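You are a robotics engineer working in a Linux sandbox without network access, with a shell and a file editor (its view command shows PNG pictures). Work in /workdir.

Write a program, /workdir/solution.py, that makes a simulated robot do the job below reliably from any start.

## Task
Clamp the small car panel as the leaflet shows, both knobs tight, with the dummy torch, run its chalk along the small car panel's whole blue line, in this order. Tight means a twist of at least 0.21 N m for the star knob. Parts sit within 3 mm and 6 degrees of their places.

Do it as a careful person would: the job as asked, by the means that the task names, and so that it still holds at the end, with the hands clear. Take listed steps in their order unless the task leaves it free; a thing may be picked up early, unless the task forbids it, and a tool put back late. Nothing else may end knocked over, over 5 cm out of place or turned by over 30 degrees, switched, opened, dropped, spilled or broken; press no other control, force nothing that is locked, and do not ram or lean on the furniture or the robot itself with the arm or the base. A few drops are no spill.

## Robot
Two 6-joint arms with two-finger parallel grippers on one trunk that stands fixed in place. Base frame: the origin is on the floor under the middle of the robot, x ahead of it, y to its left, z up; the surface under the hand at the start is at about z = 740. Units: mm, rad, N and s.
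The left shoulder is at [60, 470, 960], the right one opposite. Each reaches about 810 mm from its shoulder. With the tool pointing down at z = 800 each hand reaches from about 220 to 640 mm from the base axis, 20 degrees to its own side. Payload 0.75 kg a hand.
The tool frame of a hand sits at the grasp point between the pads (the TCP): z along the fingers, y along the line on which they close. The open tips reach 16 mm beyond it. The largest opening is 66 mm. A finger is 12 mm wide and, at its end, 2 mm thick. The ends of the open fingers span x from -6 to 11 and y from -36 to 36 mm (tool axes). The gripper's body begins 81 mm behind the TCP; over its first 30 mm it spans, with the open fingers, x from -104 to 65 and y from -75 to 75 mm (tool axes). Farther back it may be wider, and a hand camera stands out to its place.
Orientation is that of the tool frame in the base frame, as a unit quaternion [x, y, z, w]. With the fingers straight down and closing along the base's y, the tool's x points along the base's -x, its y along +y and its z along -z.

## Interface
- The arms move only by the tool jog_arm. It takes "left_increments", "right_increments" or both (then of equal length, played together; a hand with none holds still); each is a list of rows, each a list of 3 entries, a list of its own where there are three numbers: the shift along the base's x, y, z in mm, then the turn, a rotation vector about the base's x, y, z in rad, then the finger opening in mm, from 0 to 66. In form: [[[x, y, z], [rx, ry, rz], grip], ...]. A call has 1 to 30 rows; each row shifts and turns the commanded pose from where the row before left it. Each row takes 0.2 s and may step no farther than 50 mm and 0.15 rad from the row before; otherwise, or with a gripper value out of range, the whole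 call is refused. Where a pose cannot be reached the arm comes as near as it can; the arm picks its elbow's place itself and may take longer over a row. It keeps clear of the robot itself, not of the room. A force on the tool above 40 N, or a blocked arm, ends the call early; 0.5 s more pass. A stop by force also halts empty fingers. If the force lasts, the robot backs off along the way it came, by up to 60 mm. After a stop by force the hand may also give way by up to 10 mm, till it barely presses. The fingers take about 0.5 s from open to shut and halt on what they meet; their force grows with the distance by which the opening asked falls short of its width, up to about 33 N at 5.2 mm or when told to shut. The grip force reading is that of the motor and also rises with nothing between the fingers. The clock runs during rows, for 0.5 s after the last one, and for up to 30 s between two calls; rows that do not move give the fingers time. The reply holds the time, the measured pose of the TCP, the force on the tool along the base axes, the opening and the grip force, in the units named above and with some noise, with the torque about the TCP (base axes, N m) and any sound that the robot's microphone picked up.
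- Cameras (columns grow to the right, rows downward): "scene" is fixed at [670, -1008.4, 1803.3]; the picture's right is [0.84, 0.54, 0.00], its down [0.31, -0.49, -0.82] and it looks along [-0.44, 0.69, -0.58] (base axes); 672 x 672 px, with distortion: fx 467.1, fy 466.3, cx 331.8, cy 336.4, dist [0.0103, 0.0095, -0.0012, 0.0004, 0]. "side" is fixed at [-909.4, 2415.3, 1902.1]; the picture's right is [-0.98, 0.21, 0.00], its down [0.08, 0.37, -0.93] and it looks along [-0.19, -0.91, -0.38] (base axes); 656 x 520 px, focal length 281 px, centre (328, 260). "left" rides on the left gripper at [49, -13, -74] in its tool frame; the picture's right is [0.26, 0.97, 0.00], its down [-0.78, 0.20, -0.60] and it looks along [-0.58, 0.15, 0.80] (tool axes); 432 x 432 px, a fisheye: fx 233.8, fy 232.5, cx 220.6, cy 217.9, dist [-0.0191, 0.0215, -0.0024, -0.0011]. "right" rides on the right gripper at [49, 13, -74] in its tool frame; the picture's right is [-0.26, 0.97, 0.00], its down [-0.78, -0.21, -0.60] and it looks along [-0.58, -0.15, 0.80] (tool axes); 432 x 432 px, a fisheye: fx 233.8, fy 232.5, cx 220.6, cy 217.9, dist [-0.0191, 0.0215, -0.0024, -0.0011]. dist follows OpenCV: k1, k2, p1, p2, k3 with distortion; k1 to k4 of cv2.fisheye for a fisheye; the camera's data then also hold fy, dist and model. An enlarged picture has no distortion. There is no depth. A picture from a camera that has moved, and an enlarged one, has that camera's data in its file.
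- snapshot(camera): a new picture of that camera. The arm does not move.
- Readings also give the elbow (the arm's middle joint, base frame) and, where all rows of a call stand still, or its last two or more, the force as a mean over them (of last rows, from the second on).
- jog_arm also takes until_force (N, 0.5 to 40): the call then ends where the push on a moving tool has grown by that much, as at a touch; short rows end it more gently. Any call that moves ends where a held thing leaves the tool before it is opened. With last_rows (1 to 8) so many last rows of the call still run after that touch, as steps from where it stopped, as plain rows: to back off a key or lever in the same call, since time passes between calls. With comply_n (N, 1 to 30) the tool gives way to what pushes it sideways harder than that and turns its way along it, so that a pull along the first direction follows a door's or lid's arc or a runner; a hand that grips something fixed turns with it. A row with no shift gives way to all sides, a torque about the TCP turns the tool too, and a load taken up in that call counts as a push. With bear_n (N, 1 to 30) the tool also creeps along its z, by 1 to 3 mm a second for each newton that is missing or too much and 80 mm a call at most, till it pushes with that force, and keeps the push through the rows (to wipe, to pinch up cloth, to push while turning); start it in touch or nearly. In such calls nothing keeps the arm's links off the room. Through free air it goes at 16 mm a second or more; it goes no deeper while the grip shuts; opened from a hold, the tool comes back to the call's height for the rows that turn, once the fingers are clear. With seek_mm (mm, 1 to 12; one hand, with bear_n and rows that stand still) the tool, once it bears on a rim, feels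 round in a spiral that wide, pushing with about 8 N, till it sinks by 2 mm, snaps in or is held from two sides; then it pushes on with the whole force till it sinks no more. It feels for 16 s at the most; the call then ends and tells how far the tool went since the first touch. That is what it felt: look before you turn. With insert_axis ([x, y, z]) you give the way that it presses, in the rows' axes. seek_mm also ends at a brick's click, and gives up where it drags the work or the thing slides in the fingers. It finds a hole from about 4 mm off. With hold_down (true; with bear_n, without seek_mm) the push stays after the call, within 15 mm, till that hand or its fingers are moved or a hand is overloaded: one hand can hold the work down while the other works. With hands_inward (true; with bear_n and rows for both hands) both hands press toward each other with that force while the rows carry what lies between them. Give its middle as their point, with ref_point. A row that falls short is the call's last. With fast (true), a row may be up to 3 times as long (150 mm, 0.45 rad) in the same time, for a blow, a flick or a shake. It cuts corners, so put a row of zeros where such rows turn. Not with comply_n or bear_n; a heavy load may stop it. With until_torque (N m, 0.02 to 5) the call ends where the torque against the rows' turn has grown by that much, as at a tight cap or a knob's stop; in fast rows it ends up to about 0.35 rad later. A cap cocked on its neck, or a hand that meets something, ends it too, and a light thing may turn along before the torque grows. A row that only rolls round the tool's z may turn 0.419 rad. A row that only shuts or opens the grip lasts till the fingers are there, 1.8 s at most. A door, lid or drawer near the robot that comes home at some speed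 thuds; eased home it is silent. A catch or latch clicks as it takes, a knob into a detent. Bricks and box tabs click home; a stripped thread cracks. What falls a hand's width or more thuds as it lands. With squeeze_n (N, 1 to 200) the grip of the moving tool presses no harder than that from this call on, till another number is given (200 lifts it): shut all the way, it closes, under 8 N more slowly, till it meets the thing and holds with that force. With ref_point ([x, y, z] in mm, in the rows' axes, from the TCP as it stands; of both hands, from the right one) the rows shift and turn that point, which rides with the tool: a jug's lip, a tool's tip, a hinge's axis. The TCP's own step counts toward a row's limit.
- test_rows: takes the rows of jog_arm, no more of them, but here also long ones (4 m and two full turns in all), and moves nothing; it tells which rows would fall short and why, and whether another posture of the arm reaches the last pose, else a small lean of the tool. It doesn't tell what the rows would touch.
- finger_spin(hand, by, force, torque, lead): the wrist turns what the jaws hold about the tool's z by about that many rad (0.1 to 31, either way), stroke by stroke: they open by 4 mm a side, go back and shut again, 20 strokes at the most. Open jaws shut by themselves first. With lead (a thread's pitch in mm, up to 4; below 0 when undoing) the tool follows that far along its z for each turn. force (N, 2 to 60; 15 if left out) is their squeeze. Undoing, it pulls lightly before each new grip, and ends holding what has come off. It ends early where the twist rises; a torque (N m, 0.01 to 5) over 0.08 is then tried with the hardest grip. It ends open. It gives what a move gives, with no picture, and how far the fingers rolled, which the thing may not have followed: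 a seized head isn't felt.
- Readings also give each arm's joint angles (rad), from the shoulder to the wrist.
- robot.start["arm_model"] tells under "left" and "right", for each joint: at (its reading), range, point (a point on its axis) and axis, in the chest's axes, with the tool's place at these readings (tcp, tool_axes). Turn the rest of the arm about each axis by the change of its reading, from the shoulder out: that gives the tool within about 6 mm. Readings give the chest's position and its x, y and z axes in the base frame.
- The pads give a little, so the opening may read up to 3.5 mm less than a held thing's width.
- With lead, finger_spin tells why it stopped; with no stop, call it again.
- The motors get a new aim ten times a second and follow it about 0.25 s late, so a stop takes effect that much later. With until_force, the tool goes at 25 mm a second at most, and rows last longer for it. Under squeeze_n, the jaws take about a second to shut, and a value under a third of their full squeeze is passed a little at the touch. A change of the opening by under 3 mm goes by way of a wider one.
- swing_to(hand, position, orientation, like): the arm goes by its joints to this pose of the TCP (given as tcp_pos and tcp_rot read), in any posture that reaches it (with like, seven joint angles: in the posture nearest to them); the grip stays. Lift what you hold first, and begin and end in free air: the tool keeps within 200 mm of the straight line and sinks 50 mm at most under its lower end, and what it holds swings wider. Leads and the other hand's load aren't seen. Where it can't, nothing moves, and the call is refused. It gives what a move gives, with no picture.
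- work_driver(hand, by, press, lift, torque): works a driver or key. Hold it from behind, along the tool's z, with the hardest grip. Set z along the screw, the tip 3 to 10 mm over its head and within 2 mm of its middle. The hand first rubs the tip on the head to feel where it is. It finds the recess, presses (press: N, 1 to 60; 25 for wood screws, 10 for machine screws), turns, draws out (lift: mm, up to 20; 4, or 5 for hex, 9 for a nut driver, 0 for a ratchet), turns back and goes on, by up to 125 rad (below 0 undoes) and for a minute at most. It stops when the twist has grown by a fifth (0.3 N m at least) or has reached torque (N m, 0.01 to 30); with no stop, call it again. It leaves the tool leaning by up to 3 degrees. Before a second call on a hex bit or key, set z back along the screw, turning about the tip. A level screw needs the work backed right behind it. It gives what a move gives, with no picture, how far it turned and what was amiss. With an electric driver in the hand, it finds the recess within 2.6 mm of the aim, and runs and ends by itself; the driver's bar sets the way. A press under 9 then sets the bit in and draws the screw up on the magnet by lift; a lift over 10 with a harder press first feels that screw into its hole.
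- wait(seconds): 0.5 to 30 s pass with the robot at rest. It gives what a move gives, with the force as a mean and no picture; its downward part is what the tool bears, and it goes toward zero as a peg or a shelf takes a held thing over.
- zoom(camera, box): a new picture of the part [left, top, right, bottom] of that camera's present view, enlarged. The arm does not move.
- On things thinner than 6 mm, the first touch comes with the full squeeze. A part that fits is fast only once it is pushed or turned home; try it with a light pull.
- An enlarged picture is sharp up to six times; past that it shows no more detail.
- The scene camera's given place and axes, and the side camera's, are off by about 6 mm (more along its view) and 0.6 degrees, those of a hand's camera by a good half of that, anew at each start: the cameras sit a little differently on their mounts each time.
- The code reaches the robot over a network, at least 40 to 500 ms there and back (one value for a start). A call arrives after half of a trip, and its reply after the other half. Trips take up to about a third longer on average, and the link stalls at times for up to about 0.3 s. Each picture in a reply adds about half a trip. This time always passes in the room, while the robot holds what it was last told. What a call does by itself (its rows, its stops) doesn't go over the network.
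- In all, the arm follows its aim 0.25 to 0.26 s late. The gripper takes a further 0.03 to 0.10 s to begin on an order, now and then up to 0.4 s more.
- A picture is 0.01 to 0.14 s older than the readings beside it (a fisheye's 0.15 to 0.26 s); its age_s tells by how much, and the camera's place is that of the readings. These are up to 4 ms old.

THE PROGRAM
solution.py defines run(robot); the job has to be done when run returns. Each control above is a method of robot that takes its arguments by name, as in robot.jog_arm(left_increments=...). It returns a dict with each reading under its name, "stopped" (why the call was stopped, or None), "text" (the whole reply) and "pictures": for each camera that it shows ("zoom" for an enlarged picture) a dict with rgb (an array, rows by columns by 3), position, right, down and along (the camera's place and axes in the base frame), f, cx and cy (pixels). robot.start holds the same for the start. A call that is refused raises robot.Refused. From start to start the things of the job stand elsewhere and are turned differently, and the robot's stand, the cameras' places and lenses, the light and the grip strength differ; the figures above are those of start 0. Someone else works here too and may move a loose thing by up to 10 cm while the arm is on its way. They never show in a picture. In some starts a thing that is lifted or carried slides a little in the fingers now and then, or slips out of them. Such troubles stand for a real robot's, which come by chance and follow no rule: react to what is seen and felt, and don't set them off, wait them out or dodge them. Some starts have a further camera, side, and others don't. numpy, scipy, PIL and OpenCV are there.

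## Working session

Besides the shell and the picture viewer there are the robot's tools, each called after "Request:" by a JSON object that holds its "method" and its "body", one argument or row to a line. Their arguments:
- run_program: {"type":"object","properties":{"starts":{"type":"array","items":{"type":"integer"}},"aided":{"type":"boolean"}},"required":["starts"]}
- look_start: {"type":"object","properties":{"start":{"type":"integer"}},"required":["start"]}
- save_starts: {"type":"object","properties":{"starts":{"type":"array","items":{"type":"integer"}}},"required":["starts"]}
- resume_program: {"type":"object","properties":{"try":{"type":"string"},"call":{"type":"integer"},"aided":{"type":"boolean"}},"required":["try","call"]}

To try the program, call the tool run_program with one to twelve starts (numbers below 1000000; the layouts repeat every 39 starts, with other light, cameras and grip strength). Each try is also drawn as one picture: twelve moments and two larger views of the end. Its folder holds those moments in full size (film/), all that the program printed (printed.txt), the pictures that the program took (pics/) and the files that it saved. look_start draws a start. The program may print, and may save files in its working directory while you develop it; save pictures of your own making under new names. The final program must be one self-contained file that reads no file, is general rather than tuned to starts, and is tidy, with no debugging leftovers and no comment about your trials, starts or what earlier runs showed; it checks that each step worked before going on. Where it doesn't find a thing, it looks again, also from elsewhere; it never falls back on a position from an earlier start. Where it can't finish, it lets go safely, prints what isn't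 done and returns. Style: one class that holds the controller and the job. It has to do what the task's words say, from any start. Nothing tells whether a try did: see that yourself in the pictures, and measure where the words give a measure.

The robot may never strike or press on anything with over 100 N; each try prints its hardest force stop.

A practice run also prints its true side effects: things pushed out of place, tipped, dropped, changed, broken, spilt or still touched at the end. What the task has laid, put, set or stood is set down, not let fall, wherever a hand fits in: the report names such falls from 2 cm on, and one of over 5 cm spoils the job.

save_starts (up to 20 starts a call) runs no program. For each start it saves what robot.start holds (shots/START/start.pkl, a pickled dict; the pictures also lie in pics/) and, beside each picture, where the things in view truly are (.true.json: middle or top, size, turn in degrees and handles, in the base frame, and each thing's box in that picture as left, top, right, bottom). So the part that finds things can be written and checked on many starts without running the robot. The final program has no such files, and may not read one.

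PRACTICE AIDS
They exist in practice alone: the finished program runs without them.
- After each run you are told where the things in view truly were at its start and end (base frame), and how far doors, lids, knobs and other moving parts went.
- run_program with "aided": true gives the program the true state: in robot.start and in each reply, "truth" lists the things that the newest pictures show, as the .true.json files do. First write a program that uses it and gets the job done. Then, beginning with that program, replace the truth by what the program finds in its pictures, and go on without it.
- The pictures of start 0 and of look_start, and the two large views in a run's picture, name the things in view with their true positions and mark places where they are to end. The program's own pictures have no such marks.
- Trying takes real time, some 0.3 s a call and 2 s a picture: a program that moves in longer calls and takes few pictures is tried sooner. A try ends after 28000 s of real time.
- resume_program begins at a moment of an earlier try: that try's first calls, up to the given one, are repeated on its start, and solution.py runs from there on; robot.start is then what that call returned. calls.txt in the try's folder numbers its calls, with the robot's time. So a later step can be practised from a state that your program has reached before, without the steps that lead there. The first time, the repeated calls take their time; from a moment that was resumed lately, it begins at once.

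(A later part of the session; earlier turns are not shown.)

```bash
cd /workdir; cat src/90_hands*
```

```text
    # ------------------------------------------------------------ going about

    def travel(self, arm, goal):
        """Take a hand to a pose, with the other arm out of its way."""
        for _ in range(3):
            for other in self.arms:
                if other.jolted or other is not arm and not other.parked:
                    self.park(other)
            arm.parked, arm.bias = False, np.zeros(3)
            trouble = self.follow(arm, self.route(arm, goal), 35 if arm.held is None else 25, rests=2)
            if not trouble:
                return
        self.failures.append(goal)
        raise LookupError(f'the {arm.name} arm was stopped on its way: {trouble}')

    def park(self, arm):
        self.follow(arm, self.route(arm, self.rest_pose(arm)))
        self.swing(arm, self.rest_pose(arm))
        arm.parked = True

    def look_at(self, arm, point, height, tilt, side=0.0, roll=0.0):
        """A picture of a point on the bench, taken with the hand at a height over it."""
        for tilt in np.arange(tilt, 1.1, 0.05):
            pose = facing(arm, [*point[:2], self.table], tilt, side, roll)
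            pose = pose @ shift(z=height / pose[2, 2])
            if norm(wrist(arm, pose)) < 585:
                break
        arm.grip = OPEN
        self.travel(arm, within_reach(arm, pose))
        return self.picture(arm)

    def sweep(self, arm, roll=0.0):
        return [self.look_at(arm, [x, y * arm.side], 225, tilt, roll=roll) for x, y, tilt in
                ((340, 480, 0), (580, 500, 0.3), (580, 240, 0.3), (500, 30, 0.35), (340, 0, 0.2), (340, 240, 0.1))]

    def survey(self):
        """Look over the bench, learn how the arms and their cameras truly stand, and find the parts."""
        pictures, self.jig = [], None
        for arm in self.arms:
            self.swing(arm, self.rest_pose(arm))
            arm.parked = True
        for arm in self.arms:
            views, tips = self.sweep(arm), []
            for opening in (24, 45, OPEN):
                self.set_grip(arm, opening)
                tips.append(self.picture(arm, [*(views[0].centre - [95, 107]), *(views[0].centre + [95, 83])]))
            self.find_mount(arm, views + tips)
            for roll in (0, 1.2, -1.2):
                if self.jig is None:
                    views += self.sweep(arm, roll) if roll else []
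                    self.find_jig([self.register(view) for view in views])
            if self.jig is None:
                raise RuntimeError('the trim jig is nowhere to be seen')
            for angles in ((0.45, -0.3, -2.2), (0.6, 0.35, -1.1), (0.45, 0, 0), (0.6, -0.35, 1.1), (0.45, 0.3, 2.2)):
                views.append(self.look_at(arm, self.jig[:3, 3], 205, *angles))
            pictures += views
            self.calibrate(pictures, (0, np.pi) if arm is self.arms[0] else (0,))
            self.learn_colours(arm, [self.register(view) for view in views[-5:]])
        self.calibrate(pictures)
        self.map_ground([self.register(picture) for picture in pictures])
        self.take_stock(pictures, PARTS)
        self.surveyed, self.clue = True, None

    # ------------------------------------------------------------ fine moves

    def pressure(self, arm):
        """The upward force on a hand, and how far the hand stands above its commanded place."""
        return np.array([self.reading(arm, 'ft_force')[Z], self.read_tool(arm)[Z, 3] - arm.command[Z, 3]])

    def hover(self, arm, pose, point, tolerance, play=0.2 * np.eye(3)):
        """Go to a pose nearby till a point of the hand is in line.

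        Each correction backs the motors off and comes in again, so that friction holds the joints as on the way down.
        """
        aim = within_reach(arm, tipped(arm, pose, point, play))
        way = gap(self.tool(arm), aim)
        if np.abs(inverse(arm, aim) - inverse(arm, self.tool(arm))).max() > 2:
            raise LookupError(f'the {arm.name} wrist would have to turn over')
        if norm(way * [1, 1, 1, 200, 200, 200]) > 8:
            marks = shift(z=[max(-way[Z] - 8, 3), 3]) @ aim
            self.follow(arm, [motor_joints(arm, within_reach(arm, mark)) for mark in marks], 15)
        sense = np.sign(motor_joints(arm, shift(z=-14) @ aim) - motor_joints(arm, aim))
        sense[0] = 1
        for count in range(7):
            if self.readings['stopped']:
                self.back_off(arm, f'the {arm.name} hand was stopped')
            joints = motor_joints(arm, tipped(arm, shift(*arm.bias) @ aim, point, play, REACH + 2))
            self.send(arm, [forward(arm, joints + lead(joints, share * sense, self.load(arm)))
                            for share in (-1.6, -1.6, -0.1, 0.87)])
            arm.sense = sense
            miss = apply(pose, point) - apply(self.tool(arm), point)
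            self.trace('  hover', miss @ self.bearings(arm), arm.bias @ self.bearings(arm), gap(self.tool(arm), pose)[3:] * 57)  #DBG
            if norm(miss * [1, 1, 0.15]) < tolerance + 0.06 * count:
                return
            arm.bias = np.clip(arm.bias + miss * max(0.9 - 0.3 * count, 0.4), -9, 9)

    def bearings(self, arm):  #DBG
        return turn(Z, inverse(arm, self.tool(arm))[0])[:3, :3]  #DBG

    def rise(self, arm, height, pace=8.0):
        self.follow(arm, [motor_joints(arm, within_reach(arm, shift(z=z) @ self.tool(arm), REACH + 6))
                          for z in np.linspace(0, height, int(height / pace) + 2)[1:]], rests=2)

    @staticmethod
    def steer(arm, point, move):
        """The command that moves a point of the hand down by the arm, and sideways by the frictionless wrist."""
        centre, start = apply(arm.command, [[0, 0, -HAND], point])
        swing = np.array([-move[Y], move[X], 0]) / min(start[Z] - centre[Z], -80)
        command = shift(*centre) @ twist(np.r_[0, 0, 0, swing]) @ shift(*-centre) @ arm.command
        return shift(z=min(start[Z] + move[Z] - apply(command, point)[Z], 0)) @ command

    def lower(self, arm, point, goal, step, guided=0.0, firmness=1.0):
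        """Steer a point of the hand down to a goal, or till something holds it up.

        Over the last, guided, millimetres it is left to find its own way, and a wiggle is tried against friction.
        """
        axes = turn(Z, inverse(arm, self.tool(arm))[0])
        free, stuck = [self.pressure(arm)], np.inf
        for _ in range(40):
            miss = goal - apply(self.tool(arm), point)
            force, lag = (self.pressure(arm) - np.median(free, 0)) / firmness
            self.trace('  lower', miss @ self.bearings(arm), np.r_[force, lag], self.reading(arm, 'ft_force') @ self.bearings(arm))  #DBG
            rest = -miss[Z]
            sideways = np.clip(0.85 * miss[:2], -2, 2) * (rest > guided)
            commands = [self.steer(arm, point, np.r_[sideways, -min(step, rest)])]
            if force > 3 and lag > 1.5 or lag > 7:
                if not 7 < rest < min(guided, stuck - 1.5):
                    return
                stuck, commands = rest, shift(*apply(axes, WIGGLE).T) @ arm.command
            elif force < 1.5 and lag < 2.5:
                free.append(self.pressure(arm))
            if rest < 0.7 or self.send(arm, commands):
                return

    # ------------------------------------------------------------ taking things

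    def lose(self, thing, point, words):
        """Forget where a thing is, note where to look for it, and raise LookupError."""
        self.things = [other for other in self.things if other is not thing]
        self.clue = point
        raise LookupError(f'the {thing.kind} {words}')

    def mind_load(self, arm):
        if arm.held is not None and self.reading(arm, 'width') < 0.55 * HOLDS[arm.held.kind].width:
            thing, arm.held = arm.held, None
            self.lose(thing, apply(self.tool(arm), PINCH[:3, 3]), 'left the fingers')

    def follow_clue(self, kind):
        """Look for a missing part in the seats near the clue, then round the clue."""
        point, self.clue, pictures = self.clue, None, []
        arm = min(self.arms, key=lambda arm: norm(point - arm.shoulder) + 150 * arm.parked)
        for seat in self.free_seats(kind) if SEATS[kind].place else ():
            thing = self.new_thing(kind, self.jig @ seat, seat)
            if self.missing(kind) and norm(thing.pose[:2, 3] - point[:2]) < 75 and self.inspect(arm, thing):
                self.things.append(thing)
        for angles in ((0.1, 0, 0), (0.3, 0.3, 1.3), (0.3, -0.3, -1.3)):
            if self.missing(kind):
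                self.clue = None
                pictures.append(self.look_at(arm, point, 190, *angles))
                self.take_stock(pictures, [kind])

    def recover(self, kind):
        """Find the missing parts of a kind, by the clues and by looking all over the bench."""
        sweeps = [(arm, roll) for roll in (0.9, -0.9) for arm in sorted(self.arms, key=lambda arm: arm.parked)]
        for sweep in [None, *sweeps]:
            if sweep and self.missing(kind):
                self.take_stock(self.sweep(*sweep), [kind])
            for _ in range(2):
                if self.clue is not None and self.missing(kind):
                    self.follow_clue(kind)
            self.clue = None
        if self.missing(kind):
            raise RuntimeError(f'a {kind} is nowhere to be seen')

    def locate(self, arm, thing, reach):
        """Look at a loose thing from close by and correct its pose. Raises LookupError if it is not there."""
        form = SHAPES[thing.kind]
        self.pause()
        picture = self.picture(arm)
        screens = self.screens(picture, self.middle(thing), thing)
        sight = self.spot(picture, thing, reach, 0.4 * reach / form.radius, screens)
        self.show('locate', [picture], form, sight, screens)  #DBG
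        if form.radius < 50:
            zoom = self.close_up(picture, apply(sight.pose, form.middle), form.radius + 8)
            doubt = looseness(thing, [2, 2, 0.3], 2.5 if leans(thing) else 0.6)
            sight = fit([picture, zoom], form, sight.pose, doubt, (1.5, 1, 0.6, 0.35), screens)
            self.show('locate', [zoom], form, sight, screens)  #DBG
        self.trace('locate', thing.kind, round(sight.score, 2), gap(thing.pose, sight.pose) * [1, 1, 1, 57, 57, 57])  #DBG
        if sight.score < 0.45:
            self.lose(thing, self.middle(thing), 'is not where it was')
        thing.pose = sight.pose
        for swap in (RAIL_TWIN, turn(Z, np.pi)) if thing.kind == 'rail' and thing.seat is None else ():
            twin = self.new_thing('rail', sight.pose @ swap)
            rival = self.spot(picture, twin, 3, 0, screens)
            if rival.score > 0.6 and rival.found * rival.score > 1.1 * sight.found * sight.score:
                thing.pose, thing.stance = rival.pose, twin.stance
                raise LookupError('the rail lies the other way round')

    def straddle(self, plan):
        """Bring the open fingers round a thing. Gives the point on it where they should meet."""
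        arm, thing = plan.arm, plan.thing
        pinch = apply(plan.take, PINCH[:3, 3])
        tips = apply(thing.pose @ plan.take, hand_balls(gape(thing.kind))[:, :3])
        overlap = apply(thing.pose, SHAPES[thing.kind].corners)[:, Z].max() - tips[:, Z].min()
        arm.grip = gape(thing.kind)
        self.travel(arm, within_reach(arm, shift(z=overlap + 37) @ settled(thing) @ plan.take))
        self.locate(arm, thing, 12)
        for _ in range(3):
            self.hover(arm, shift(z=overlap + 7) @ settled(thing) @ plan.take, PINCH[:3, 3], 1.8)
            self.locate(arm, thing, 4)
            goal = apply(thing.pose, pinch)
            if norm((goal - apply(self.tool(arm), PINCH[:3, 3]))[:2]) < 3:
                break
        self.misses += 1
        self.lower(arm, PINCH[:3, 3], goal, 4)
        if apply(self.tool(arm), PINCH[:3, 3])[Z] - goal[Z] > min(overlap - 1, 6):
            self.back_off(arm, f'the fingers were held up beside the {thing.kind}')
        return goal

    def back_off(self, arm, words):
        """Note a hand's pose as one to avoid, rise from it, and raise LookupError."""
        self.failures.append(self.tool(arm))
        self.rise(arm, 30, 5)
        raise LookupError(words)

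    def grasp(self, plan):
        arm, thing = plan.arm, plan.thing
        if np.isinf(plan.cost):
            raise RuntimeError(f'no hand can do what is needed with the {thing.kind}')
        if hasattr(plan, 'goal'): self.trace('== plan', plan.thing.kind, plan.arm.name, round(plan.cost, 1), 'tilt', round(np.degrees(-np.arcsin(plan.hold[2, 0]))), (untwist(plan.take @ inv(plan.hold))[3:] * 57).round().tolist(), plan.thing.pose[:3, 3], plan.thing.stance, plan.goal[:3, 3], plan.direct)  #DBG
        goal = self.straddle(plan)
        self.set_grip(arm, 0)
        if self.reading(arm, 'width') > HOLDS[thing.kind].width + 2:
            self.set_grip(arm, gape(thing.kind))
            self.back_off(arm, f'the fingers shut on more than the {thing.kind}')
        offset = apply(inv(self.tool(arm) @ PINCH), goal) * [1, 0, 1]
        arm.held, arm.in_hand = thing, shift(*offset) @ inv(plan.hold)
        arm.taken = arm.in_hand
        self.trace('gripped', self.reading(arm, 'width'), apply(inv(self.tool(arm) @ PINCH), goal))  #DBG

    def pick(self, plan):
        self.grasp(plan)
        self.rise(plan.arm, 75 if plan.thing.kind == 'torch' else 20, 6)
        self.check_hold(plan.arm, [self.picture(plan.arm)])
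        self.misses = 0

    def point_at(self, thing, poke, look):
        """Hold the shut fingertips over the start of a poke at a thing. Gives that point, corrected by a look."""
        if np.isinf(poke.cost):
            raise RuntimeError(f'no finger can get at the {thing.kind}')
        poke.arm.grip, point = 0, apply(inv(thing.pose) @ poke.pose, PINCH[:3, 3])
        self.travel(poke.arm, within_reach(poke.arm, shift(z=45) @ poke.pose))
        look()
        point = apply(thing.pose, point)
        above = shift(*point - apply(poke.pose, PINCH[:3, 3]) + [0, 0, 12]) @ poke.pose
        self.hover(poke.arm, above, PINCH[:3, 3], 1.5)
        return point

    def drag(self, thing):
        """If a hand can, press its shut fingers on a thing, draw that clear and raise LookupError to find it anew."""
        line = np.linspace(self.middle(thing), self.middle(thing) + [0, 0, 70], 71)
        top = line[np.argmax(distance_to(SHAPES[thing.kind], thing.pose, line) > 4)]
        poke = self.plan_poke(thing, top, top + self.way_out(thing))
        if poke.cost > 25:
            return
        arm, self.misses = poke.arm, self.misses - 2
        self.trace('== drag', thing.kind, arm.name, round(poke.cost, 1), top, poke.move)  #DBG
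        top = self.point_at(thing, poke, lambda: self.locate(arm, thing, 12))
        self.lower(arm, PINCH[:3, 3], top - [0, 0, 14], 3)
        end = within_reach(arm, shift(*arm.bias + 1.2 * poke.move - [0, 0, 4]) @ self.tool(arm))
        self.follow(arm, [motor_joints(arm, end)], 4, rests=2)
        self.trace('dragged', gap(poke.pose, self.tool(arm))[:3], self.reading(arm, 'ft_force'))  #DBG
< truncated lines 273-324 >
....55:
            mouth = upright(jig.pose @ inv(self.jig) @ mouth)
        if guide.radius < 100:
            pictures.append(self.close_up(pictures[0], mouth[:3, 3], max(32, 0.8 * guide.radius)))
        self.check_hold(arm, pictures)
        screens = self.guide_screens(arm, self.tool(arm), mouth)
        moves = shift(*grid(*[np.linspace(-1, 1, 25) * (2.5 if jig.score > 0.55 else 6)] * 2))
        guess = mouth @ moves[rate(pictures[-1], guide, mouth, moves, screens).argmax()]
        sight = fit(pictures[-1:], guide, guess, spread([1, 1, 0.5], [1e-4, 1e-4, 0.005]), (0.7, 0.5, 0.3), screens)
        self.show('seat', pictures, guide, sight, screens)  #DBG
        self.trace('guide', round(sight.score, 2), int(sight.found), untwist(inv(mouth) @ sight.pose)[:3], 'jig', round(jig.score, 2), untwist(inv(prior) @ mouth)[:3])  #DBG
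        return sight.pose if sight.score > 0.48 and sight.found > 7 else mouth

    def let_go(self, arm):
        thing, arm.held, self.misses = arm.held, None, 0
        thing.pose = self.tool(arm) @ arm.in_hand
        thing.stance = stance_of(thing.kind, thing.pose)
        self.set_grip(arm, gape(thing.kind))
        self.rise(arm, 45)

    def set_down(self, arm, pose):
        """Put the held thing on a free place."""
        thing, middle = arm.held, SHAPES[arm.held.kind].middle
        thing.seat = None
        self.travel(arm, within_reach(arm, shift(z=22) @ pose @ inv(arm.in_hand)))
        self.check_hold(arm, [self.picture(arm)])
        self.hover(arm, shift(z=9) @ pose @ inv(arm.in_hand), apply(arm.in_hand, middle), 4)
        self.lower(arm, apply(arm.in_hand, middle), apply(pose, middle) - [0, 0, 4], 3, 7)
        self.let_go(arm)
        rest = PARTS[thing.kind].stances[thing.stance].rest
        place = upright(thing.pose @ inv(rest))
        thing.pose = shift(z=self.ground[cell_of(place[:2, 3])] - place[Z, 3]) @ place @ rest

    def put_aside(self, arm):
        """Set the held thing down on the handiest free place, as near level as the hand can hold it."""
        thing = arm.held
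        numbers = {1} if thing.kind == 'torch' else {0, thing.stance}
        places = np.concatenate([self.free_places(thing, number).reshape(-1, 4, 4) for number in numbers])
        slip = untwist(inv(PINCH) @ arm.in_hand @ inv(arm.taken) @ PINCH)
        for share in np.linspace(1, 0, 5):
            hold = inv(PINCH @ twist(share * slip) @ inv(PINCH) @ arm.taken)
            costs = self.effort(arm, thing, places, hold[None], 30)
            if np.isfinite(costs).any():
                return self.set_down(arm, places[costs.argmin()] @ hold @ arm.in_hand)
        self.set_down(arm, settled(thing) @ inv(arm.taken) @ arm.in_hand)

    def approach(self, arm, home):
        """Carry the held part to its guide. Gives its home, corrected by what is seen there."""
        fitting = SEATS[arm.held.kind]
        mouth = self.jig @ shift(*apply(inv(self.jig) @ home, [0, fitting.hole, fitting.entry]))
        above = shift(z=fitting.entry + 20) @ home @ inv(arm.in_hand)
        above = within_reach(arm, tipped(arm, above, arm.in_hand[:3, 3], self.jig[:3, :3] * fitting.tip))
        if fitting.guide is None:
            self.travel(arm, above)
            self.check_hold(arm, [self.picture(arm)])
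            return home
        self.travel(arm, self.vantage(arm, above, fitting.guide, mouth))
        return self.sight_guide(arm, fitting.guide, mouth) @ inv(mouth) @ home

    def measure(self, arm, home):
        """How high the held part's hole, its origin and its lowest corner stand over their home."""
        self.check_hold(arm, [self.picture(arm)])
        kind, miss = arm.held.kind, inv(home) @ self.tool(arm) @ arm.in_hand
        self.trace('inserted', kind, apply(miss, [0, SEATS[kind].hole, 0]) - [0, SEATS[kind].hole, 0], untwist(miss)[3:] * 57, 'entry', round(SEATS[kind].entry, 1))  #DBG
        return apply(miss, [0, SEATS[kind].hole, 0])[Z], miss[Z, 3], apply(miss, SHAPES[kind].corners)[:, Z].min()

    def line_up(self, arm, aim, height, tolerance):
        """Hold a part at a height over an aim, tilted against the way it would swing and jam. Gives its hole."""
        fitting, grip = SEATS[arm.held.kind], apply(inv(arm.in_hand), PINCH[:3, 3])[Y]
        moment = 2.7 * (fitting.hole - grip) + self.load(arm) * grip
        pose = shift(z=height) @ aim @ shift(y=fitting.hole) @ turn(X, -np.clip(moment / 2500, -0.035, 0.035))
        hole = arm.in_hand @ shift(y=fitting.hole)
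        self.hover(arm, pose @ inv(hole), hole[:3, 3], tolerance, 2 * self.jig[:3, :3] * fitting.tip)
        return hole[:3, 3]

    def enter(self, arm, home):
        """Peck round its guide till the held part goes on. Raises LookupError if it will not.

        A guide that feels higher than it looked lies nearer along the line of sight, so the pecks move that way.
        """
        fitting, felt = SEATS[arm.held.kind], []
        ray = (self.tool(arm) @ arm.mount - home @ shift(0, fitting.hole, fitting.entry))[:3, 3]
        for peck in apply(turn(Z, np.arctan2(ray[Y], ray[X])), level(PECKS, 0)):
            nearer = 0.6 * np.clip(np.median(felt or [0]), -3, 3) * ray / max(ray[Z], norm(ray) / 2)
            aim = shift(*(peck + nearer)[:2]) @ home
            hole = self.line_up(arm, aim, fitting.entry + 6, 1.6)
            self.lower(arm, hole, apply(aim, [0, fitting.hole, fitting.entry - 6]), 1.5, 5)
            felt.append(self.measure(arm, home)[0] - fitting.entry)
            if felt[-1] < -3.2:
                return
            if lean(inv(arm.taken) @ arm.in_hand) > 0.35:
                break
        self.failures.append(home @ inv(arm.in_hand))
        self.back_off(arm, f'the {arm.held.kind} would not go on')

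    def slide(self, arm, home, entry):
        """Slide the held part down a guide so high as far as it will go, easing it when it jams, and let go."""
        fitting = SEATS[arm.held.kind]
        hole = apply(arm.in_hand, [0, fitting.hole, 0])
        inward = np.sign(apply(inv(arm.in_hand), PINCH[:3, 3])[Y] / 2 - fitting.hole)
        for easing in [*EASINGS, None]:
            self.lower(arm, hole, apply(home, [0, fitting.hole, -4]), 4, entry + 4)
            height, origin, lowest = self.measure(arm, home)
            if height > entry - 2:
                self.back_off(arm, f'the {arm.held.kind} came off its guide')
            if max(height, origin) < fitting.slide or lowest < 2 or easing is None:
                return self.let_go(arm)
            hole = self.line_up(arm, home @ shift(easing[X], easing[Y] * inward), height + 3, np.inf)

    def insert(self, arm, goal, height=0.0):
        """Put the held part on its guide and bring it down to a goal, which lies at a height over its home."""
        home = self.approach(arm, shift(z=-height) @ goal)
        self.enter(arm, home)
        self.slide(arm, shift(z=height) @ home, SEATS[arm.held.kind].entry - height)

    def seen_seated(self, picture, thing):
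        """Whether a picture shows a part in its seat or hanging on its stud. If so, its pose is corrected."""
        form, seat = PIN_HEAD if thing.kind == 'pin' else SHAPES[thing.kind], self.pose_of(thing)
        screens = self.screens(picture, self.middle(thing), thing)
        if form.radius < 30:
            picture = self.close_up(picture, apply(seat, form.middle), 30)
        moves = hangs(thing.kind)
        moves = shift(*grid(*[np.linspace(-5, 5, 11 if len(moves) > 6 else 21)] * 2))[:, None] @ moves
        last = thing.pose if self.is_up(thing) else seat
        moves = inv(last) @ seat @ moves.reshape(-1, 4, 4)
        rates = [rate(picture, form, last, some, screens) for some in np.array_split(moves, len(moves) // 9000 + 1)]
        guess = last @ moves[np.concatenate(rates).argmax()]
        sight = fit([picture], form, guess, spread([1.5, 1.5, 0.5], 0.02), (1.5, 1, 0.5, 0.3), screens)
        self.show('part', [picture], form, sight, screens)  #DBG
        self.trace('inspect', thing.kind, round(sight.score, 2), gap(seat, sight.pose) * [1, 1, 1, 57, 57, 57])  #DBG
        hole = shift(y=SEATS[thing.kind].hole)
        if sight.score < 0.48 or lean(inv(guess) @ sight.pose) > 0.06 + 0.1 * (abs(heading(inv(seat) @ guess)) > 0.1):
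            return False
        if norm(gap(seat @ hole, sight.pose @ hole)[:2]) > 6.5:
            return False
        thing.pose = sight.pose
        return True

    def inspect(self, arm, thing):
        """Whether a part is seen in its seat or hanging on its stud, from here or from elsewhere."""
        place = self.pose_of(thing)[:3, 3]
        return self.seen_seated(self.picture(arm), thing) or any(
            self.seen_seated(self.look_at(arm, place, 130, 0.2, roll=roll), thing) for roll in (1.2, -1.2))

    def fetch(self, thing, targets):
        """Take up a loose part so that it can be put at a target, if need be by way of places where it is held anew."""
        if PARTS[thing.kind].stances[thing.stance].better is None:
            self.drag(thing)
        for _ in range(5):
            plan = self.plan(thing, targets)
            if plan.cramp + 13 * self.misses > 25:
                self.drag(thing)
            self.pick(plan)
            if plan.direct:
                return plan
            self.set_down(plan.arm, plan.goal)
        raise RuntimeError(f'no hand can bring the {thing.kind} to its place')

    def lay_out(self, kind):
        """Move the parts of a kind to handier places if they could hardly be fetched once the jig is built up."""
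        self.recover(kind)
        for pair in self.assign(kind):
            if pair.cost < 12:
                break
            stops = self.free_places(pair.thing, 0, 15)
            stops = stops[~self.footprints(self.solids()[:1], 0)[cell_of(stops[:, 0, :2, 3])]]
            onward = pair.later.onward(pair.thing, stops, pair.targets)
            least = onward.min(initial=np.inf)
            places = stops[onward < least + 2].reshape(-1, 4, 4)
            if len(places) and self.plan(pair.thing, places).cost + least + 5 < pair.cost:
                self.trace('== lay out', kind, round(pair.cost, 1), round(least, 1), len(places))  #DBG
                plan = self.fetch(pair.thing, places)
                self.set_down(plan.arm, plan.goal)

    def askew(self, thing):
        return heading(inv(self.pose_of(thing)) @ thing.pose)

    def in_line(self, thing):
        return abs(self.askew(thing)) < IN_LINE.get(thing.kind, np.inf)

    def swing_in(self, thing):
        """Push an end of a part that lies askew on its stud, step by step, till it is seen to be in line."""
        corners, hole, sense = SHAPES[thing.kind].corners, SEATS[thing.kind].hole, np.sign(self.askew(thing))
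        aligned, pokes = thing.pose @ hanging(thing.kind, 0, -self.askew(thing)), []
        for y in (0.7 * corners[:, Y].min(), hole + 32):
            side = sense * np.sign(hole - y)
            spot = np.array([side * corners[:, X].max(), y, FLAT_TOPS[thing.kind] - 4])
            start = apply(thing.pose, spot + [11 * side, 0, 0])
            pokes.append((self.plan_poke(thing, start, apply(aligned, spot)), abs(y - hole)))
        poke, lever = min(pokes, key=lambda option: option[0].cost + 100 / option[1])
        arm = poke.arm
        self.trace('== swing in', thing.kind, arm.name, round(poke.cost, 1), lever, poke.move, poke.pose[:3, 2] * 10)  #DBG
        start = self.point_at(thing, poke, lambda: self.seen_seated(self.picture(arm), thing))
        self.lower(arm, PINCH[:3, 3], start, 3)
        way, gone, seen = poke.move / norm(poke.move), 0, True
        while gone < norm(poke.move) + (10 if seen else -4) and sense * self.askew(thing) > IN_LINE[thing.kind] / 3:
            gone += np.clip(0.6 * lever * sense * self.askew(thing), 0.7, 4)
            miss = start + gone * way - apply(self.tool(arm), PINCH[:3, 3])
            self.trace('  push', round(gone, 1), miss, self.reading(arm, 'ft_force'))  #DBG
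            if norm(miss[:2]) > 15 or self.send(arm, [self.steer(arm, PINCH[:3, 3], miss / max(norm(miss) / 5, 1))]):
                break
            seen = self.seen_seated(self.picture(arm), thing)
        self.send(arm, [self.steer(arm, PINCH[:3, 3], -8 * way)])
        self.rise(arm, 55)
        return arm

    def press_down(self, thing):
        """Press a fingertip on the heel of a part cocked on its stud, which levels it, till it stops sinking."""
        heel = SHAPES[thing.kind].corners.max(0) * [0, 1, 1] + [0, -5.5, 4]
        poke = self.plan_poke(thing, apply(thing.pose, heel), apply(self.pose_of(thing), heel))
        self.trace('== press down', thing.kind, poke.arm.name, round(poke.cost, 1), poke.move, poke.pose[:3, 2] * 10)  #DBG
        start = self.point_at(thing, poke, lambda: self.seen_seated(self.picture(poke.arm), thing))
        self.lower(poke.arm, PINCH[:3, 3], start + [0, 0, poke.move[Z] - 5], 3, 0, 1 + 2 * HOLDS[thing.kind].weight)
        self.rise(poke.arm, 55)
        return poke.arm

    def reseat(self, plan):
        """Take a part that hangs over its seat, put it in line, and slide it down."""
        arm, thing = plan.arm, plan.thing
        self.grasp(plan)
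        home = upright(thing.pose) @ hanging(thing.kind, 0, 0 if self.in_line(thing) else -self.askew(thing))
        home[Z, 3] = self.pose_of(thing)[Z, 3]
        self.line_up(arm, home, self.measure(arm, home)[0] + 3, np.inf)
        self.slide(arm, home, SEATS[thing.kind].entry)
        return arm

    def bring_home(self, thing):
        """Get a part that hangs over its seat all the way down. Raises LookupError if it stays up."""
        for _ in range(6):
            if not self.is_up(thing):
                return
            plan = self.plan(thing, self.pose_of(thing)[None])
            if thing.kind not in IN_LINE or plan.direct and plan.cost < 40:
                arm = self.reseat(plan)
            else:
                arm = self.press_down(thing) if self.in_line(thing) else self.swing_in(thing)
            self.confirm(arm, thing)
        raise LookupError(f'the {thing.kind} hangs over its seat')

    def confirm(self, arm, thing):
        if not self.inspect(arm, thing):
            self.lose(thing, self.middle(thing), 'is not in its seat')

    def mount(self, kind):
        """Put the parts of a kind in their seats on the jig."""
        self.recover(kind)
        for thing in self.known(kind):
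            if thing.seat is not None:
                self.bring_home(thing)
        while self.free_seats(kind):
            pair = self.assign(kind)[0]
            plan = self.fetch(pair.thing, pair.targets)
            self.insert(plan.arm, upright(plan.goal), pair.perch)
            plan.thing.seat = pair.seat if pair.perch else upright(inv(self.jig) @ plan.goal)
            self.confirm(plan.arm, plan.thing)
            self.bring_home(plan.thing)

    def show(self, *data):  #DBG
        pass  #DBG
  #DBG
```

```bash
cd /workdir; cat src/7_find* src/4_maps*
```

```text
    # ------------------------------------------------------------ finding things

    def solids(self, *ignored):
        """The (shape, pose) pairs of the jig and of the known things that no hand holds."""
        skip = [*ignored, *(arm.held for arm in self.arms)]
        return [(SHAPES['jig'], self.jig)] + [(SHAPES[one.kind], one.pose if self.is_up(one) else self.pose_of(one))
                                              for one in self.things if not any(one is other for other in skip)]

    def new_thing(self, kind, pose, seat=None):
        number = stance_of(kind, pose) if kind in PARTS else 0
        return Bag(kind=kind, pose=pose, stance=number, seat=seat, fallen=self.surveyed, merit=0, tight=False)

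    def pose_of(self, thing):
        return thing.pose if thing.seat is None else self.jig @ thing.seat

    def is_up(self, thing):
        """Whether a part was last seen hanging over its seat."""
        rise = apply(thing.pose - self.pose_of(thing), SHAPES[thing.kind].corners)[:, Z].max()
        return rise > 7 or thing.kind in IN_LINE and abs(self.askew(thing)) > 0.15

    def screens(self, picture, point, *ignored):
        """The solids that may stand between a camera and what lies round a point."""
        line = np.linspace(point, picture.pose[:3, 3], 12)
        return [(form, pose) for form, pose in self.solids(*ignored)
                if norm(line - apply(pose, form.middle), axis=1).min() < form.radius + 90]

    @staticmethod
    def spot(picture, thing, reach, sway, screens):
        """Fit a loose thing within a reach (mm) and a sway (rad) of its pose; it may lean on something."""
        form, way = SHAPES[thing.kind], PARTS[thing.kind].stances[thing.stance]
        guess = settled(thing)
        step = max(2 * norm(guess[:3, 3] - picture.pose[:3, 3]) / picture.focal[0], reach / 8)
        x, y, yaw = grid(*(np.linspace(-half, half, 2 * int(half / pitch) + 1) * (half >= pitch) for half, pitch in
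                           ((reach, step), (reach, step), (min(sway, way.period / 2), 1.5 * step / form.radius))))
        frame = inv(guess) @ shift(*apply(guess, form.middle))
        for moves in (frame @ shift(x, y) @ turn(Z, yaw) @ inv(frame), lobes(thing.kind)):
            guess = guess @ moves[rate(picture, form, guess, moves, screens).argmax()]
        blurs = np.geomspace(max(step, 1.5), 0.35, 5)
        flat = fit([picture], form, guess, looseness(thing, [3, 3, 1.5], 0.5), blurs, screens)
        if flat.score > 0.75 or form.radius < 30 or not thing.fallen:
            return flat
        leaning = fit([picture], form, guess, looseness(thing, 4, 6), np.geomspace(4, 0.35, 8), screens)
        return leaning if leaning.score > flat.score + 0.08 and leaning.found > 1.1 * flat.found else flat

    def best_views(self, pictures, thing):
        """The three pictures that show a thing best, each with its weight and with what may hide the thing there."""
        views, middle = [], self.middle(thing)
        holder = [(SHAPES['holder'], thing.pose)] * ((thing.kind, thing.stance) == ('torch', 0))
        for picture in pictures:
            screens = self.screens(picture, middle) + holder
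            ray = picture.pose[:3, 3] - middle
            size = visible(picture, SHAPES[thing.kind], thing.pose, screens).weight.sum()
            if size > 10:
                views.append((size * ray[Z] / norm(ray) ** 2, picture, screens))
        return sorted(views, key=lambda view: -view[0])[:3]

    def examine(self, pictures, thing, reach):
        """Fit a proposed thing within a reach of its pose, and judge its merit."""
        form, colours = SHAPES[thing.kind], PARTS[thing.kind].colours
        views = self.best_views(pictures, thing)
        scores, shares = [], []
        for _, picture, screens in views:
            sight = self.spot(picture, thing, *((7, 0) if scores else (reach, 0.65 * reach / form.radius)), screens)
            if not scores:
                thing.pose = sight.pose
            scores.append(sight.score)
            shares.append(contrast(picture, form, sight.pose, colours, screens))
        if views:
            score = np.average(scores, weights=[view[0] for view in views])
            thing.merit = score * min(2 * max(shares), 1) - 0.07 * thing.fallen * (len(pictures[:3]) - len(views))
            thing.merit -= 0.03 * leans(thing) + (0.13 if 'grey' in colours else 0.05) * (lean(thing.pose) > 0.4)
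            thing.why = np.round(scores + shares, 2).tolist()  #DBG
        return thing

    def tumbled(self, pictures, thing):
        """The likeliest ways for a proposed thing to have come to rest, leaning in any way and at any height."""
        form, views = SHAPES[thing.kind], [view[1] for view in self.best_views(pictures, thing)]
        if len(views) < 2:
            return []
        place = thing.pose @ inv(PARTS[thing.kind].stances[thing.stance].rest)
        poses = shift(*self.middle(thing)) @ turn(Z, heading(place)) @ attitudes(thing.kind) @ shift(*-form.middle)
        slides = shift(*grid(*[np.linspace(-12, 12, 13)] * 2))
        rates = np.array([rate(views[0], form, pose, inv(pose) @ slides @ pose) for pose in poses])
        doubt, results = spread(3, 0.12, shift(*form.middle)), []
        for index in np.argsort(-rates.max(1))[:8]:
            pose = fit(views[:1], form, slides[rates[index].argmax()] @ poses[index], doubt, (4, 3, 2, 1, 1)).pose
            ray = views[0].pose[:3, 3] - apply(pose, form.middle)
            lifted = shift(*np.outer(ray / ray[Z], np.arange(-24, 40))) @ pose
            pose = lifted[sum(rate(view, form, pose, inv(pose) @ lifted) for view in views).argmax()]
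            results.append(fit(views, form, pose, doubt, (3, 2, 2, 1.5, 1.5)))
        results.sort(key=lambda sight: -sight.score)
        return [self.new_thing(thing.kind, sight.pose) for sight in results[:2]]

    def proposals(self, pictures, kind):
        """Parts of a kind, in each stance, wherever a patch of their colour and size shows from above."""
        allowed, ground = grown(self.bench, -15) & ~self.built_up, self.ground
        for thing in self.things:
            area = self.footprints([(SHAPES[thing.kind], self.pose_of(thing))], 2)
            if thing.seat is not None and thing.kind in FLAT_TOPS and thing.kind != kind:
                ground = np.maximum(ground, area * (self.pose_of(thing)[Z, 3] + FLAT_TOPS[thing.kind]))
            elif thing.kind != 'holder':
                allowed &= ~area
        for way in PARTS[kind].stances[:None if self.surveyed else 1]:
            layers = [coloured(picture, way.colour) for picture in pictures]
            mask = overlay(pictures, layers, ground + way.height)[..., 0]
            oblong = way.size[0] != way.size[1]
            yaws = around(1 if way.period <= np.pi else 2 if oblong else int(SHAPES[kind].radius / 3))
            count = 8 if max(way.size) < 22 else 4
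            for place in rectangles(mask, *way.size, min(0.63 * max(way.size), 10), count, allowed):
                for pose in shift(z=ground[cell_of(place[:2, 3])]) @ place @ turn(Z, yaws) @ way.rest:
                    yield self.new_thing(kind, pose)

    def search(self, pictures, kind):
        """The parts of a kind that the pictures show and that are not known yet, the likeliest first.

        A doubtful one becomes the clue for a closer look.
        """
        found = [self.examine(pictures, thing, 14) for thing in self.proposals(pictures, kind)]
        twins = [self.new_thing(kind, one.pose @ RAIL_TWIN) for one in found if kind == 'rail' and one.merit > 0.4]
        found += [self.examine(pictures, twin, 4) for twin in twins]
        found = sorted((one for one in found if self.apart(one, self.known(kind))), key=lambda one: -one.merit)
        bar, kept = 0.68 if self.surveyed else 0.57, []
        if self.surveyed and len(pictures) == 3 and found and found[0].merit <= bar:
            bar = 0.6 if 'grey' in PARTS[kind].colours else 0.47
            found += [self.examine(pictures, other, 3) for one in found[:4] for other in self.tumbled(pictures, one)]
        self.cands = found  #DBG
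        self.trace('search', kind, *[(c.pose[:2, 3].round().tolist(), int(c.stance), round(float(c.merit), 2)) for c in found if c.merit > .45])  #DBG
        for thing in sorted(found, key=lambda one: -one.merit):
            if not self.apart(thing, self.known(kind) + kept) or self.buried(thing):
                continue
            if thing.merit > bar:
                kept.append(thing)
            elif thing.merit > 0.25 and self.clue is None:
                self.clue = self.middle(thing)
        return kept

    def apart(self, thing, others):
        middle = self.middle(thing)
        return all(norm(middle - self.middle(other)) > 20
                   and distance_to(SHAPES[other.kind], self.pose_of(other), [middle])[0] > 0 for other in others)

    def buried(self, thing):
        """Whether a thing's core would lie in the table or in a known solid."""
        form = SHAPES[thing.kind]
        core = apply(thing.pose, np.linspace(form.middle, form.corners, 4, endpoint=False).reshape(-1, 3))
        gaps = [distance_to(*one, core).min() for one in self.solids(*self.known('holder'))]
        return min(core[:, Z].min() - self.table, *gaps) < -4.5

    def middle(self, thing):
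        return apply(self.pose_of(thing), SHAPES[thing.kind].middle)

    @staticmethod
    def footprints(solids, margin):
        mask = np.zeros(MAP_X.shape, np.uint8)
        for form, pose in solids:
            rows, columns = cell_of(apply(pose, form.corners))
            cv2.fillConvexPoly(mask, cv2.convexHull(np.c_[columns, rows]), 1)
        return grown(mask, margin)

    def map_ground(self, pictures):
        """Map the bench, the trays on it, and the cells where either shows bare."""
        wood, blue, shade = (overlay(pictures, [coloured(one, name) for one in pictures], self.table + z)[..., 0]
                             for name, z in (('wood', 0), ('blue', 7), ('shade', 5)))
        self.bare, self.shaded = wood + blue > 0.3, shade > 0.5
        self.bench = np.maximum.accumulate(np.maximum.accumulate(hull_of(wood > 0.6)[::-1], 0), 1)[::-1]
        self.built_up = np.zeros(MAP_X.shape, bool)
        self.trays = np.zeros(MAP_X.shape, bool)
        count, labels, stats, _ = cv2.connectedComponentsWithStats(np.uint8((blue > 0.4) & self.bench))
        for label in range(1, count):
            if stats[label, cv2.CC_STAT_AREA] * CELL ** 2 > 15000:
                self.trays |= hull_of(labels == label)
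        self.ground = self.table + 5.0 * self.trays + PLATE * self.footprints(self.solids()[:1], 0)

    def map_heights(self):
        """Map how high the bench may be built up: the trays' rims and sockets, and clutter by how wide it is."""
        self.bare |= self.footprints(self.solids(), 7)
        self.shaded &= ~self.footprints(self.solids(*self.known('pin')), 14)
        rims = self.trays & (depth(self.trays) < 9)
        sockets = grown(grown(grown(self.shaded & (depth(self.trays) > 18), 4), -9), 5)
        clutter = grown(self.bench, -30) & ~self.bare & ~self.trays
        self.built_up = grown(grown(grown(grown(clutter, -2), 12), -40), 30)
        self.heights = (self.ground + 5.0 * rims + 14.0 * sockets + np.clip(2 * (depth(clutter) - CELL), 0, 25)
                        + np.minimum(4 * depth(self.built_up), 250))
        self.room = np.dstack([depth(self.heights < self.table + step) for step in TERRACES])

    def known(self, kind):
        return [thing for thing in self.things if thing.kind == kind]

    def missing(self, kind):
        return PARTS[kind].count - len(self.known(kind))

    def free_seats(self, kind):
        """The seats, in the jig's frame, that still lack a part of a kind."""
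        seats = [shift(*np.multiply(SEATS[kind].place, [side, 1, 1])) for side in (1, -1)[:PARTS[kind].count]]
        taken = [thing.seat[X, 3] for thing in self.known(kind) if thing.seat is not None]
        return [seat for seat in seats if all(abs(seat[X, 3] - x) > 50 for x in taken)]

    def take_stock(self, pictures, kinds):
        """Find the missing parts of some kinds, as far as the pictures show them."""
        for kind in kinds:
            if self.missing(kind):
                found = self.search(pictures, kind)[:self.missing(kind)]
                self.things += found
                if found and kind == 'torch' and not found[0].stance:
                    foot = found[0].pose[:2, 3]
                    self.things = [thing for thing in self.things if thing.kind != 'holder']
                    self.things.append(self.new_thing('holder', shift(*foot, self.ground[cell_of(foot)])))
                self.map_heights()

# ---------------------------------------------------------------- the bench from above

CELL = 2.0
TERRACES = np.r_[0:30:5, 40:260:20]
MAP_X, MAP_Y = np.meshgrid(np.arange(180, 900, CELL), np.arange(-700, 720, CELL))


def cell_of(points):
    """The map's (row, column) indices of points."""
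    index = np.round((np.asarray(points)[..., :2] - [MAP_X[0, 0], MAP_Y[0, 0]]) / CELL).astype(int)
    return np.clip(index[..., 1], 0, MAP_X.shape[0] - 1), np.clip(index[..., 0], 0, MAP_X.shape[1] - 1)


def depth(mask):
    """How far each cell lies within a mask."""
    return CELL * np.minimum(cv2.distanceTransform(np.uint8(mask), cv2.DIST_L2, 5), 999)


def grown(mask, margin):
    return depth(mask == 0) <= margin if margin >= 0 else depth(mask) > -margin


def hull_of(mask):
    """The convex hull of a mask, without its specks and hairs."""
    mask = cv2.morphologyEx(np.uint8(mask), cv2.MORPH_OPEN, np.ones((3, 3)))
    _, labels, stats, _ = cv2.connectedComponentsWithStats(mask)
    points = cv2.findNonZero(mask * (stats[labels, cv2.CC_STAT_AREA] > 800))
    return cv2.fillConvexPoly(0 * mask, cv2.convexHull(points), 1) > 0


def open_view(picture):
    """1 for the pixels that the fingers leave free."""
    rows, columns = picture.image.shape[:2]
    pixels = np.dstack(np.meshgrid(range(columns), range(rows)))
    mask = framed(picture, pixels) > silhouette(picture, *picture.screens[0])
    return cv2.erode(np.float32(mask), np.ones((5, 5)))


def from_above(picture, layers, z):
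    """Layers of a picture laid out on the map at a height, and how well the picture shows each cell."""
    points = np.dstack([MAP_X, MAP_Y, np.full(MAP_X.shape, z)])
    pixels = project(picture, points)
    rays = picture.pose[:3, 3] - points
    return sample(layers, pixels), sample(open_view(picture), pixels) * (rays[..., 2] / norm(rays, axis=2)) ** 4


def overlay(pictures, layers, z):
    total, weights = 0, 0.01
    for picture, layer in zip(pictures, layers):
        values, weight = map(np.atleast_3d, from_above(picture, layer, z))
        total, weights = total + values * weight, weights + weight
    return total / weights


def tint(colours):
    """Log ratios of red to green and of green to blue, and log brightness."""
    red, green, blue = np.moveaxis(np.log(colours + 8), -1, 0)
    return np.stack([red - green, green - blue, (red + green + blue) / 3], -1)


def coloured(picture, name):
    """1 for the pixels of a colour.

    Tints count from that of the jig's plate, in units of the wood's yellowness, and brightness from that of the wood.
    """
    if picture.hues is None:
        arm = picture.arm
        picture.hues = np.float32((tint(picture.image) - arm.cast) / [arm.warmth, arm.warmth, 1])
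    red, yellow, light = np.moveaxis(picture.hues, -1, 0)
    window = np.ones((int(picture.focal[0] / 8),) * 2)
    warmer = cv2.morphologyEx(cv2.blur(yellow, (3, 3)), cv2.MORPH_TOPHAT, window)
    lighter = cv2.morphologyEx(light, cv2.MORPH_TOPHAT, np.ones((61, 61)))
    return np.float32(dict(wood=(np.abs(yellow - 1.05) < 0.4) & (np.abs(red - 0.52 * yellow) < 0.22),
                           blue=(yellow < -0.4) & (red < -0.2),
                           ink=yellow - 1.3 * red < -0.8,
                           grey=(np.abs(yellow - 0.15) < 0.5) & (np.abs(red) < 0.35),
                           yellow=(yellow > 0.9) & (yellow - 1.9 * red > 0.55),
                           gold=(yellow + warmer > 2.1) & (red > 0.25 * yellow),
                           red=red - 0.52 * yellow > 1.3,
                           dark=light < -0.85,
                           pale=(np.abs(yellow - 0.15) < 0.5) & (lighter > 0.25),
                           shade=cv2.morphologyEx(light, cv2.MORPH_BLACKHAT, np.ones((15, 15))) > 0.12)[name])


def silhouette(picture, form, pose):
    mask = np.zeros(picture.image.shape[:2], np.uint8)
    for corners in form.hulls:
        pixels = np.clip(project(picture, apply(pose, corners)), -9999, 9999)
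        cv2.fillConvexPoly(mask, cv2.convexHull(pixels.round().astype(np.int32)), 1)
    return mask


def contrast(picture, form, pose, names, known):
    """How much more of some colours lies within a shape's silhouette than just round it, known solids aside."""
    inner = silhouette(picture, form, pose)
    pixels = picture.focal[0] / norm(pose[:3, 3] - picture.pose[:3, 3])
    distance = cv2.distanceTransform(1 - inner, cv2.DIST_L2, 3)
    outer = (distance > 1 + pixels) & (distance < 3 + 6 * pixels)
    for other in known:
        outer &= silhouette(picture, *other) == 0
    colour, free = np.max([coloured(picture, name) for name in names], 0), open_view(picture)
    within, without = ((colour * free * zone).sum() / ((free * zone).sum() + 1) for zone in (inner, outer))
    return within - without


def patch(width, length, yaw, size):
    """A map kernel that is 1 inside a turned rectangle."""
    x, y = np.meshgrid(*[np.arange(-size, size + 1) * CELL] * 2)
    across, along = x * np.cos(yaw) + y * np.sin(yaw), y * np.cos(yaw) - x * np.sin(yaw)
    return np.float32((np.abs(across) <= width / 2) & (np.abs(along) <= length / 2))


def rectangles(mask, width, length, border, count, allowed=True):
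    """The poses (at height 0) where a rectangle best fills a mask while a border round it stays out."""
    size = int((np.hypot(width, length) / 2 + 1.5 * border) / CELL)
    yaws = around(72)[:36] if width != length else [0.0]
    best, best_yaw = np.full(mask.shape, -1.0), np.zeros(mask.shape)
    for yaw in yaws:
        inner = patch(width, length, yaw, size)
        outer = patch(width + 2 * border, length + 2 * border, yaw, size) - inner
        score = cv2.filter2D(np.float32(mask), -1, inner / inner.sum() - outer / outer.sum())
        best_yaw[score > best] = yaw
        best = np.maximum(best, score)
    poses, best = [], best * allowed
    while len(poses) < count and best.max() > 0.06:
        cell = np.unravel_index(best.argmax(), best.shape)
        poses.append(shift(MAP_X[cell], MAP_Y[cell]) @ turn(Z, best_yaw[cell]))
        local = apply(inv(poses[-1]), np.dstack([MAP_X, MAP_Y, 0 * MAP_X]))
        best[(np.abs(local[..., 0]) < width) & (np.abs(local[..., 1]) < max(0.7 * length, width))] = 0
    return poses
```

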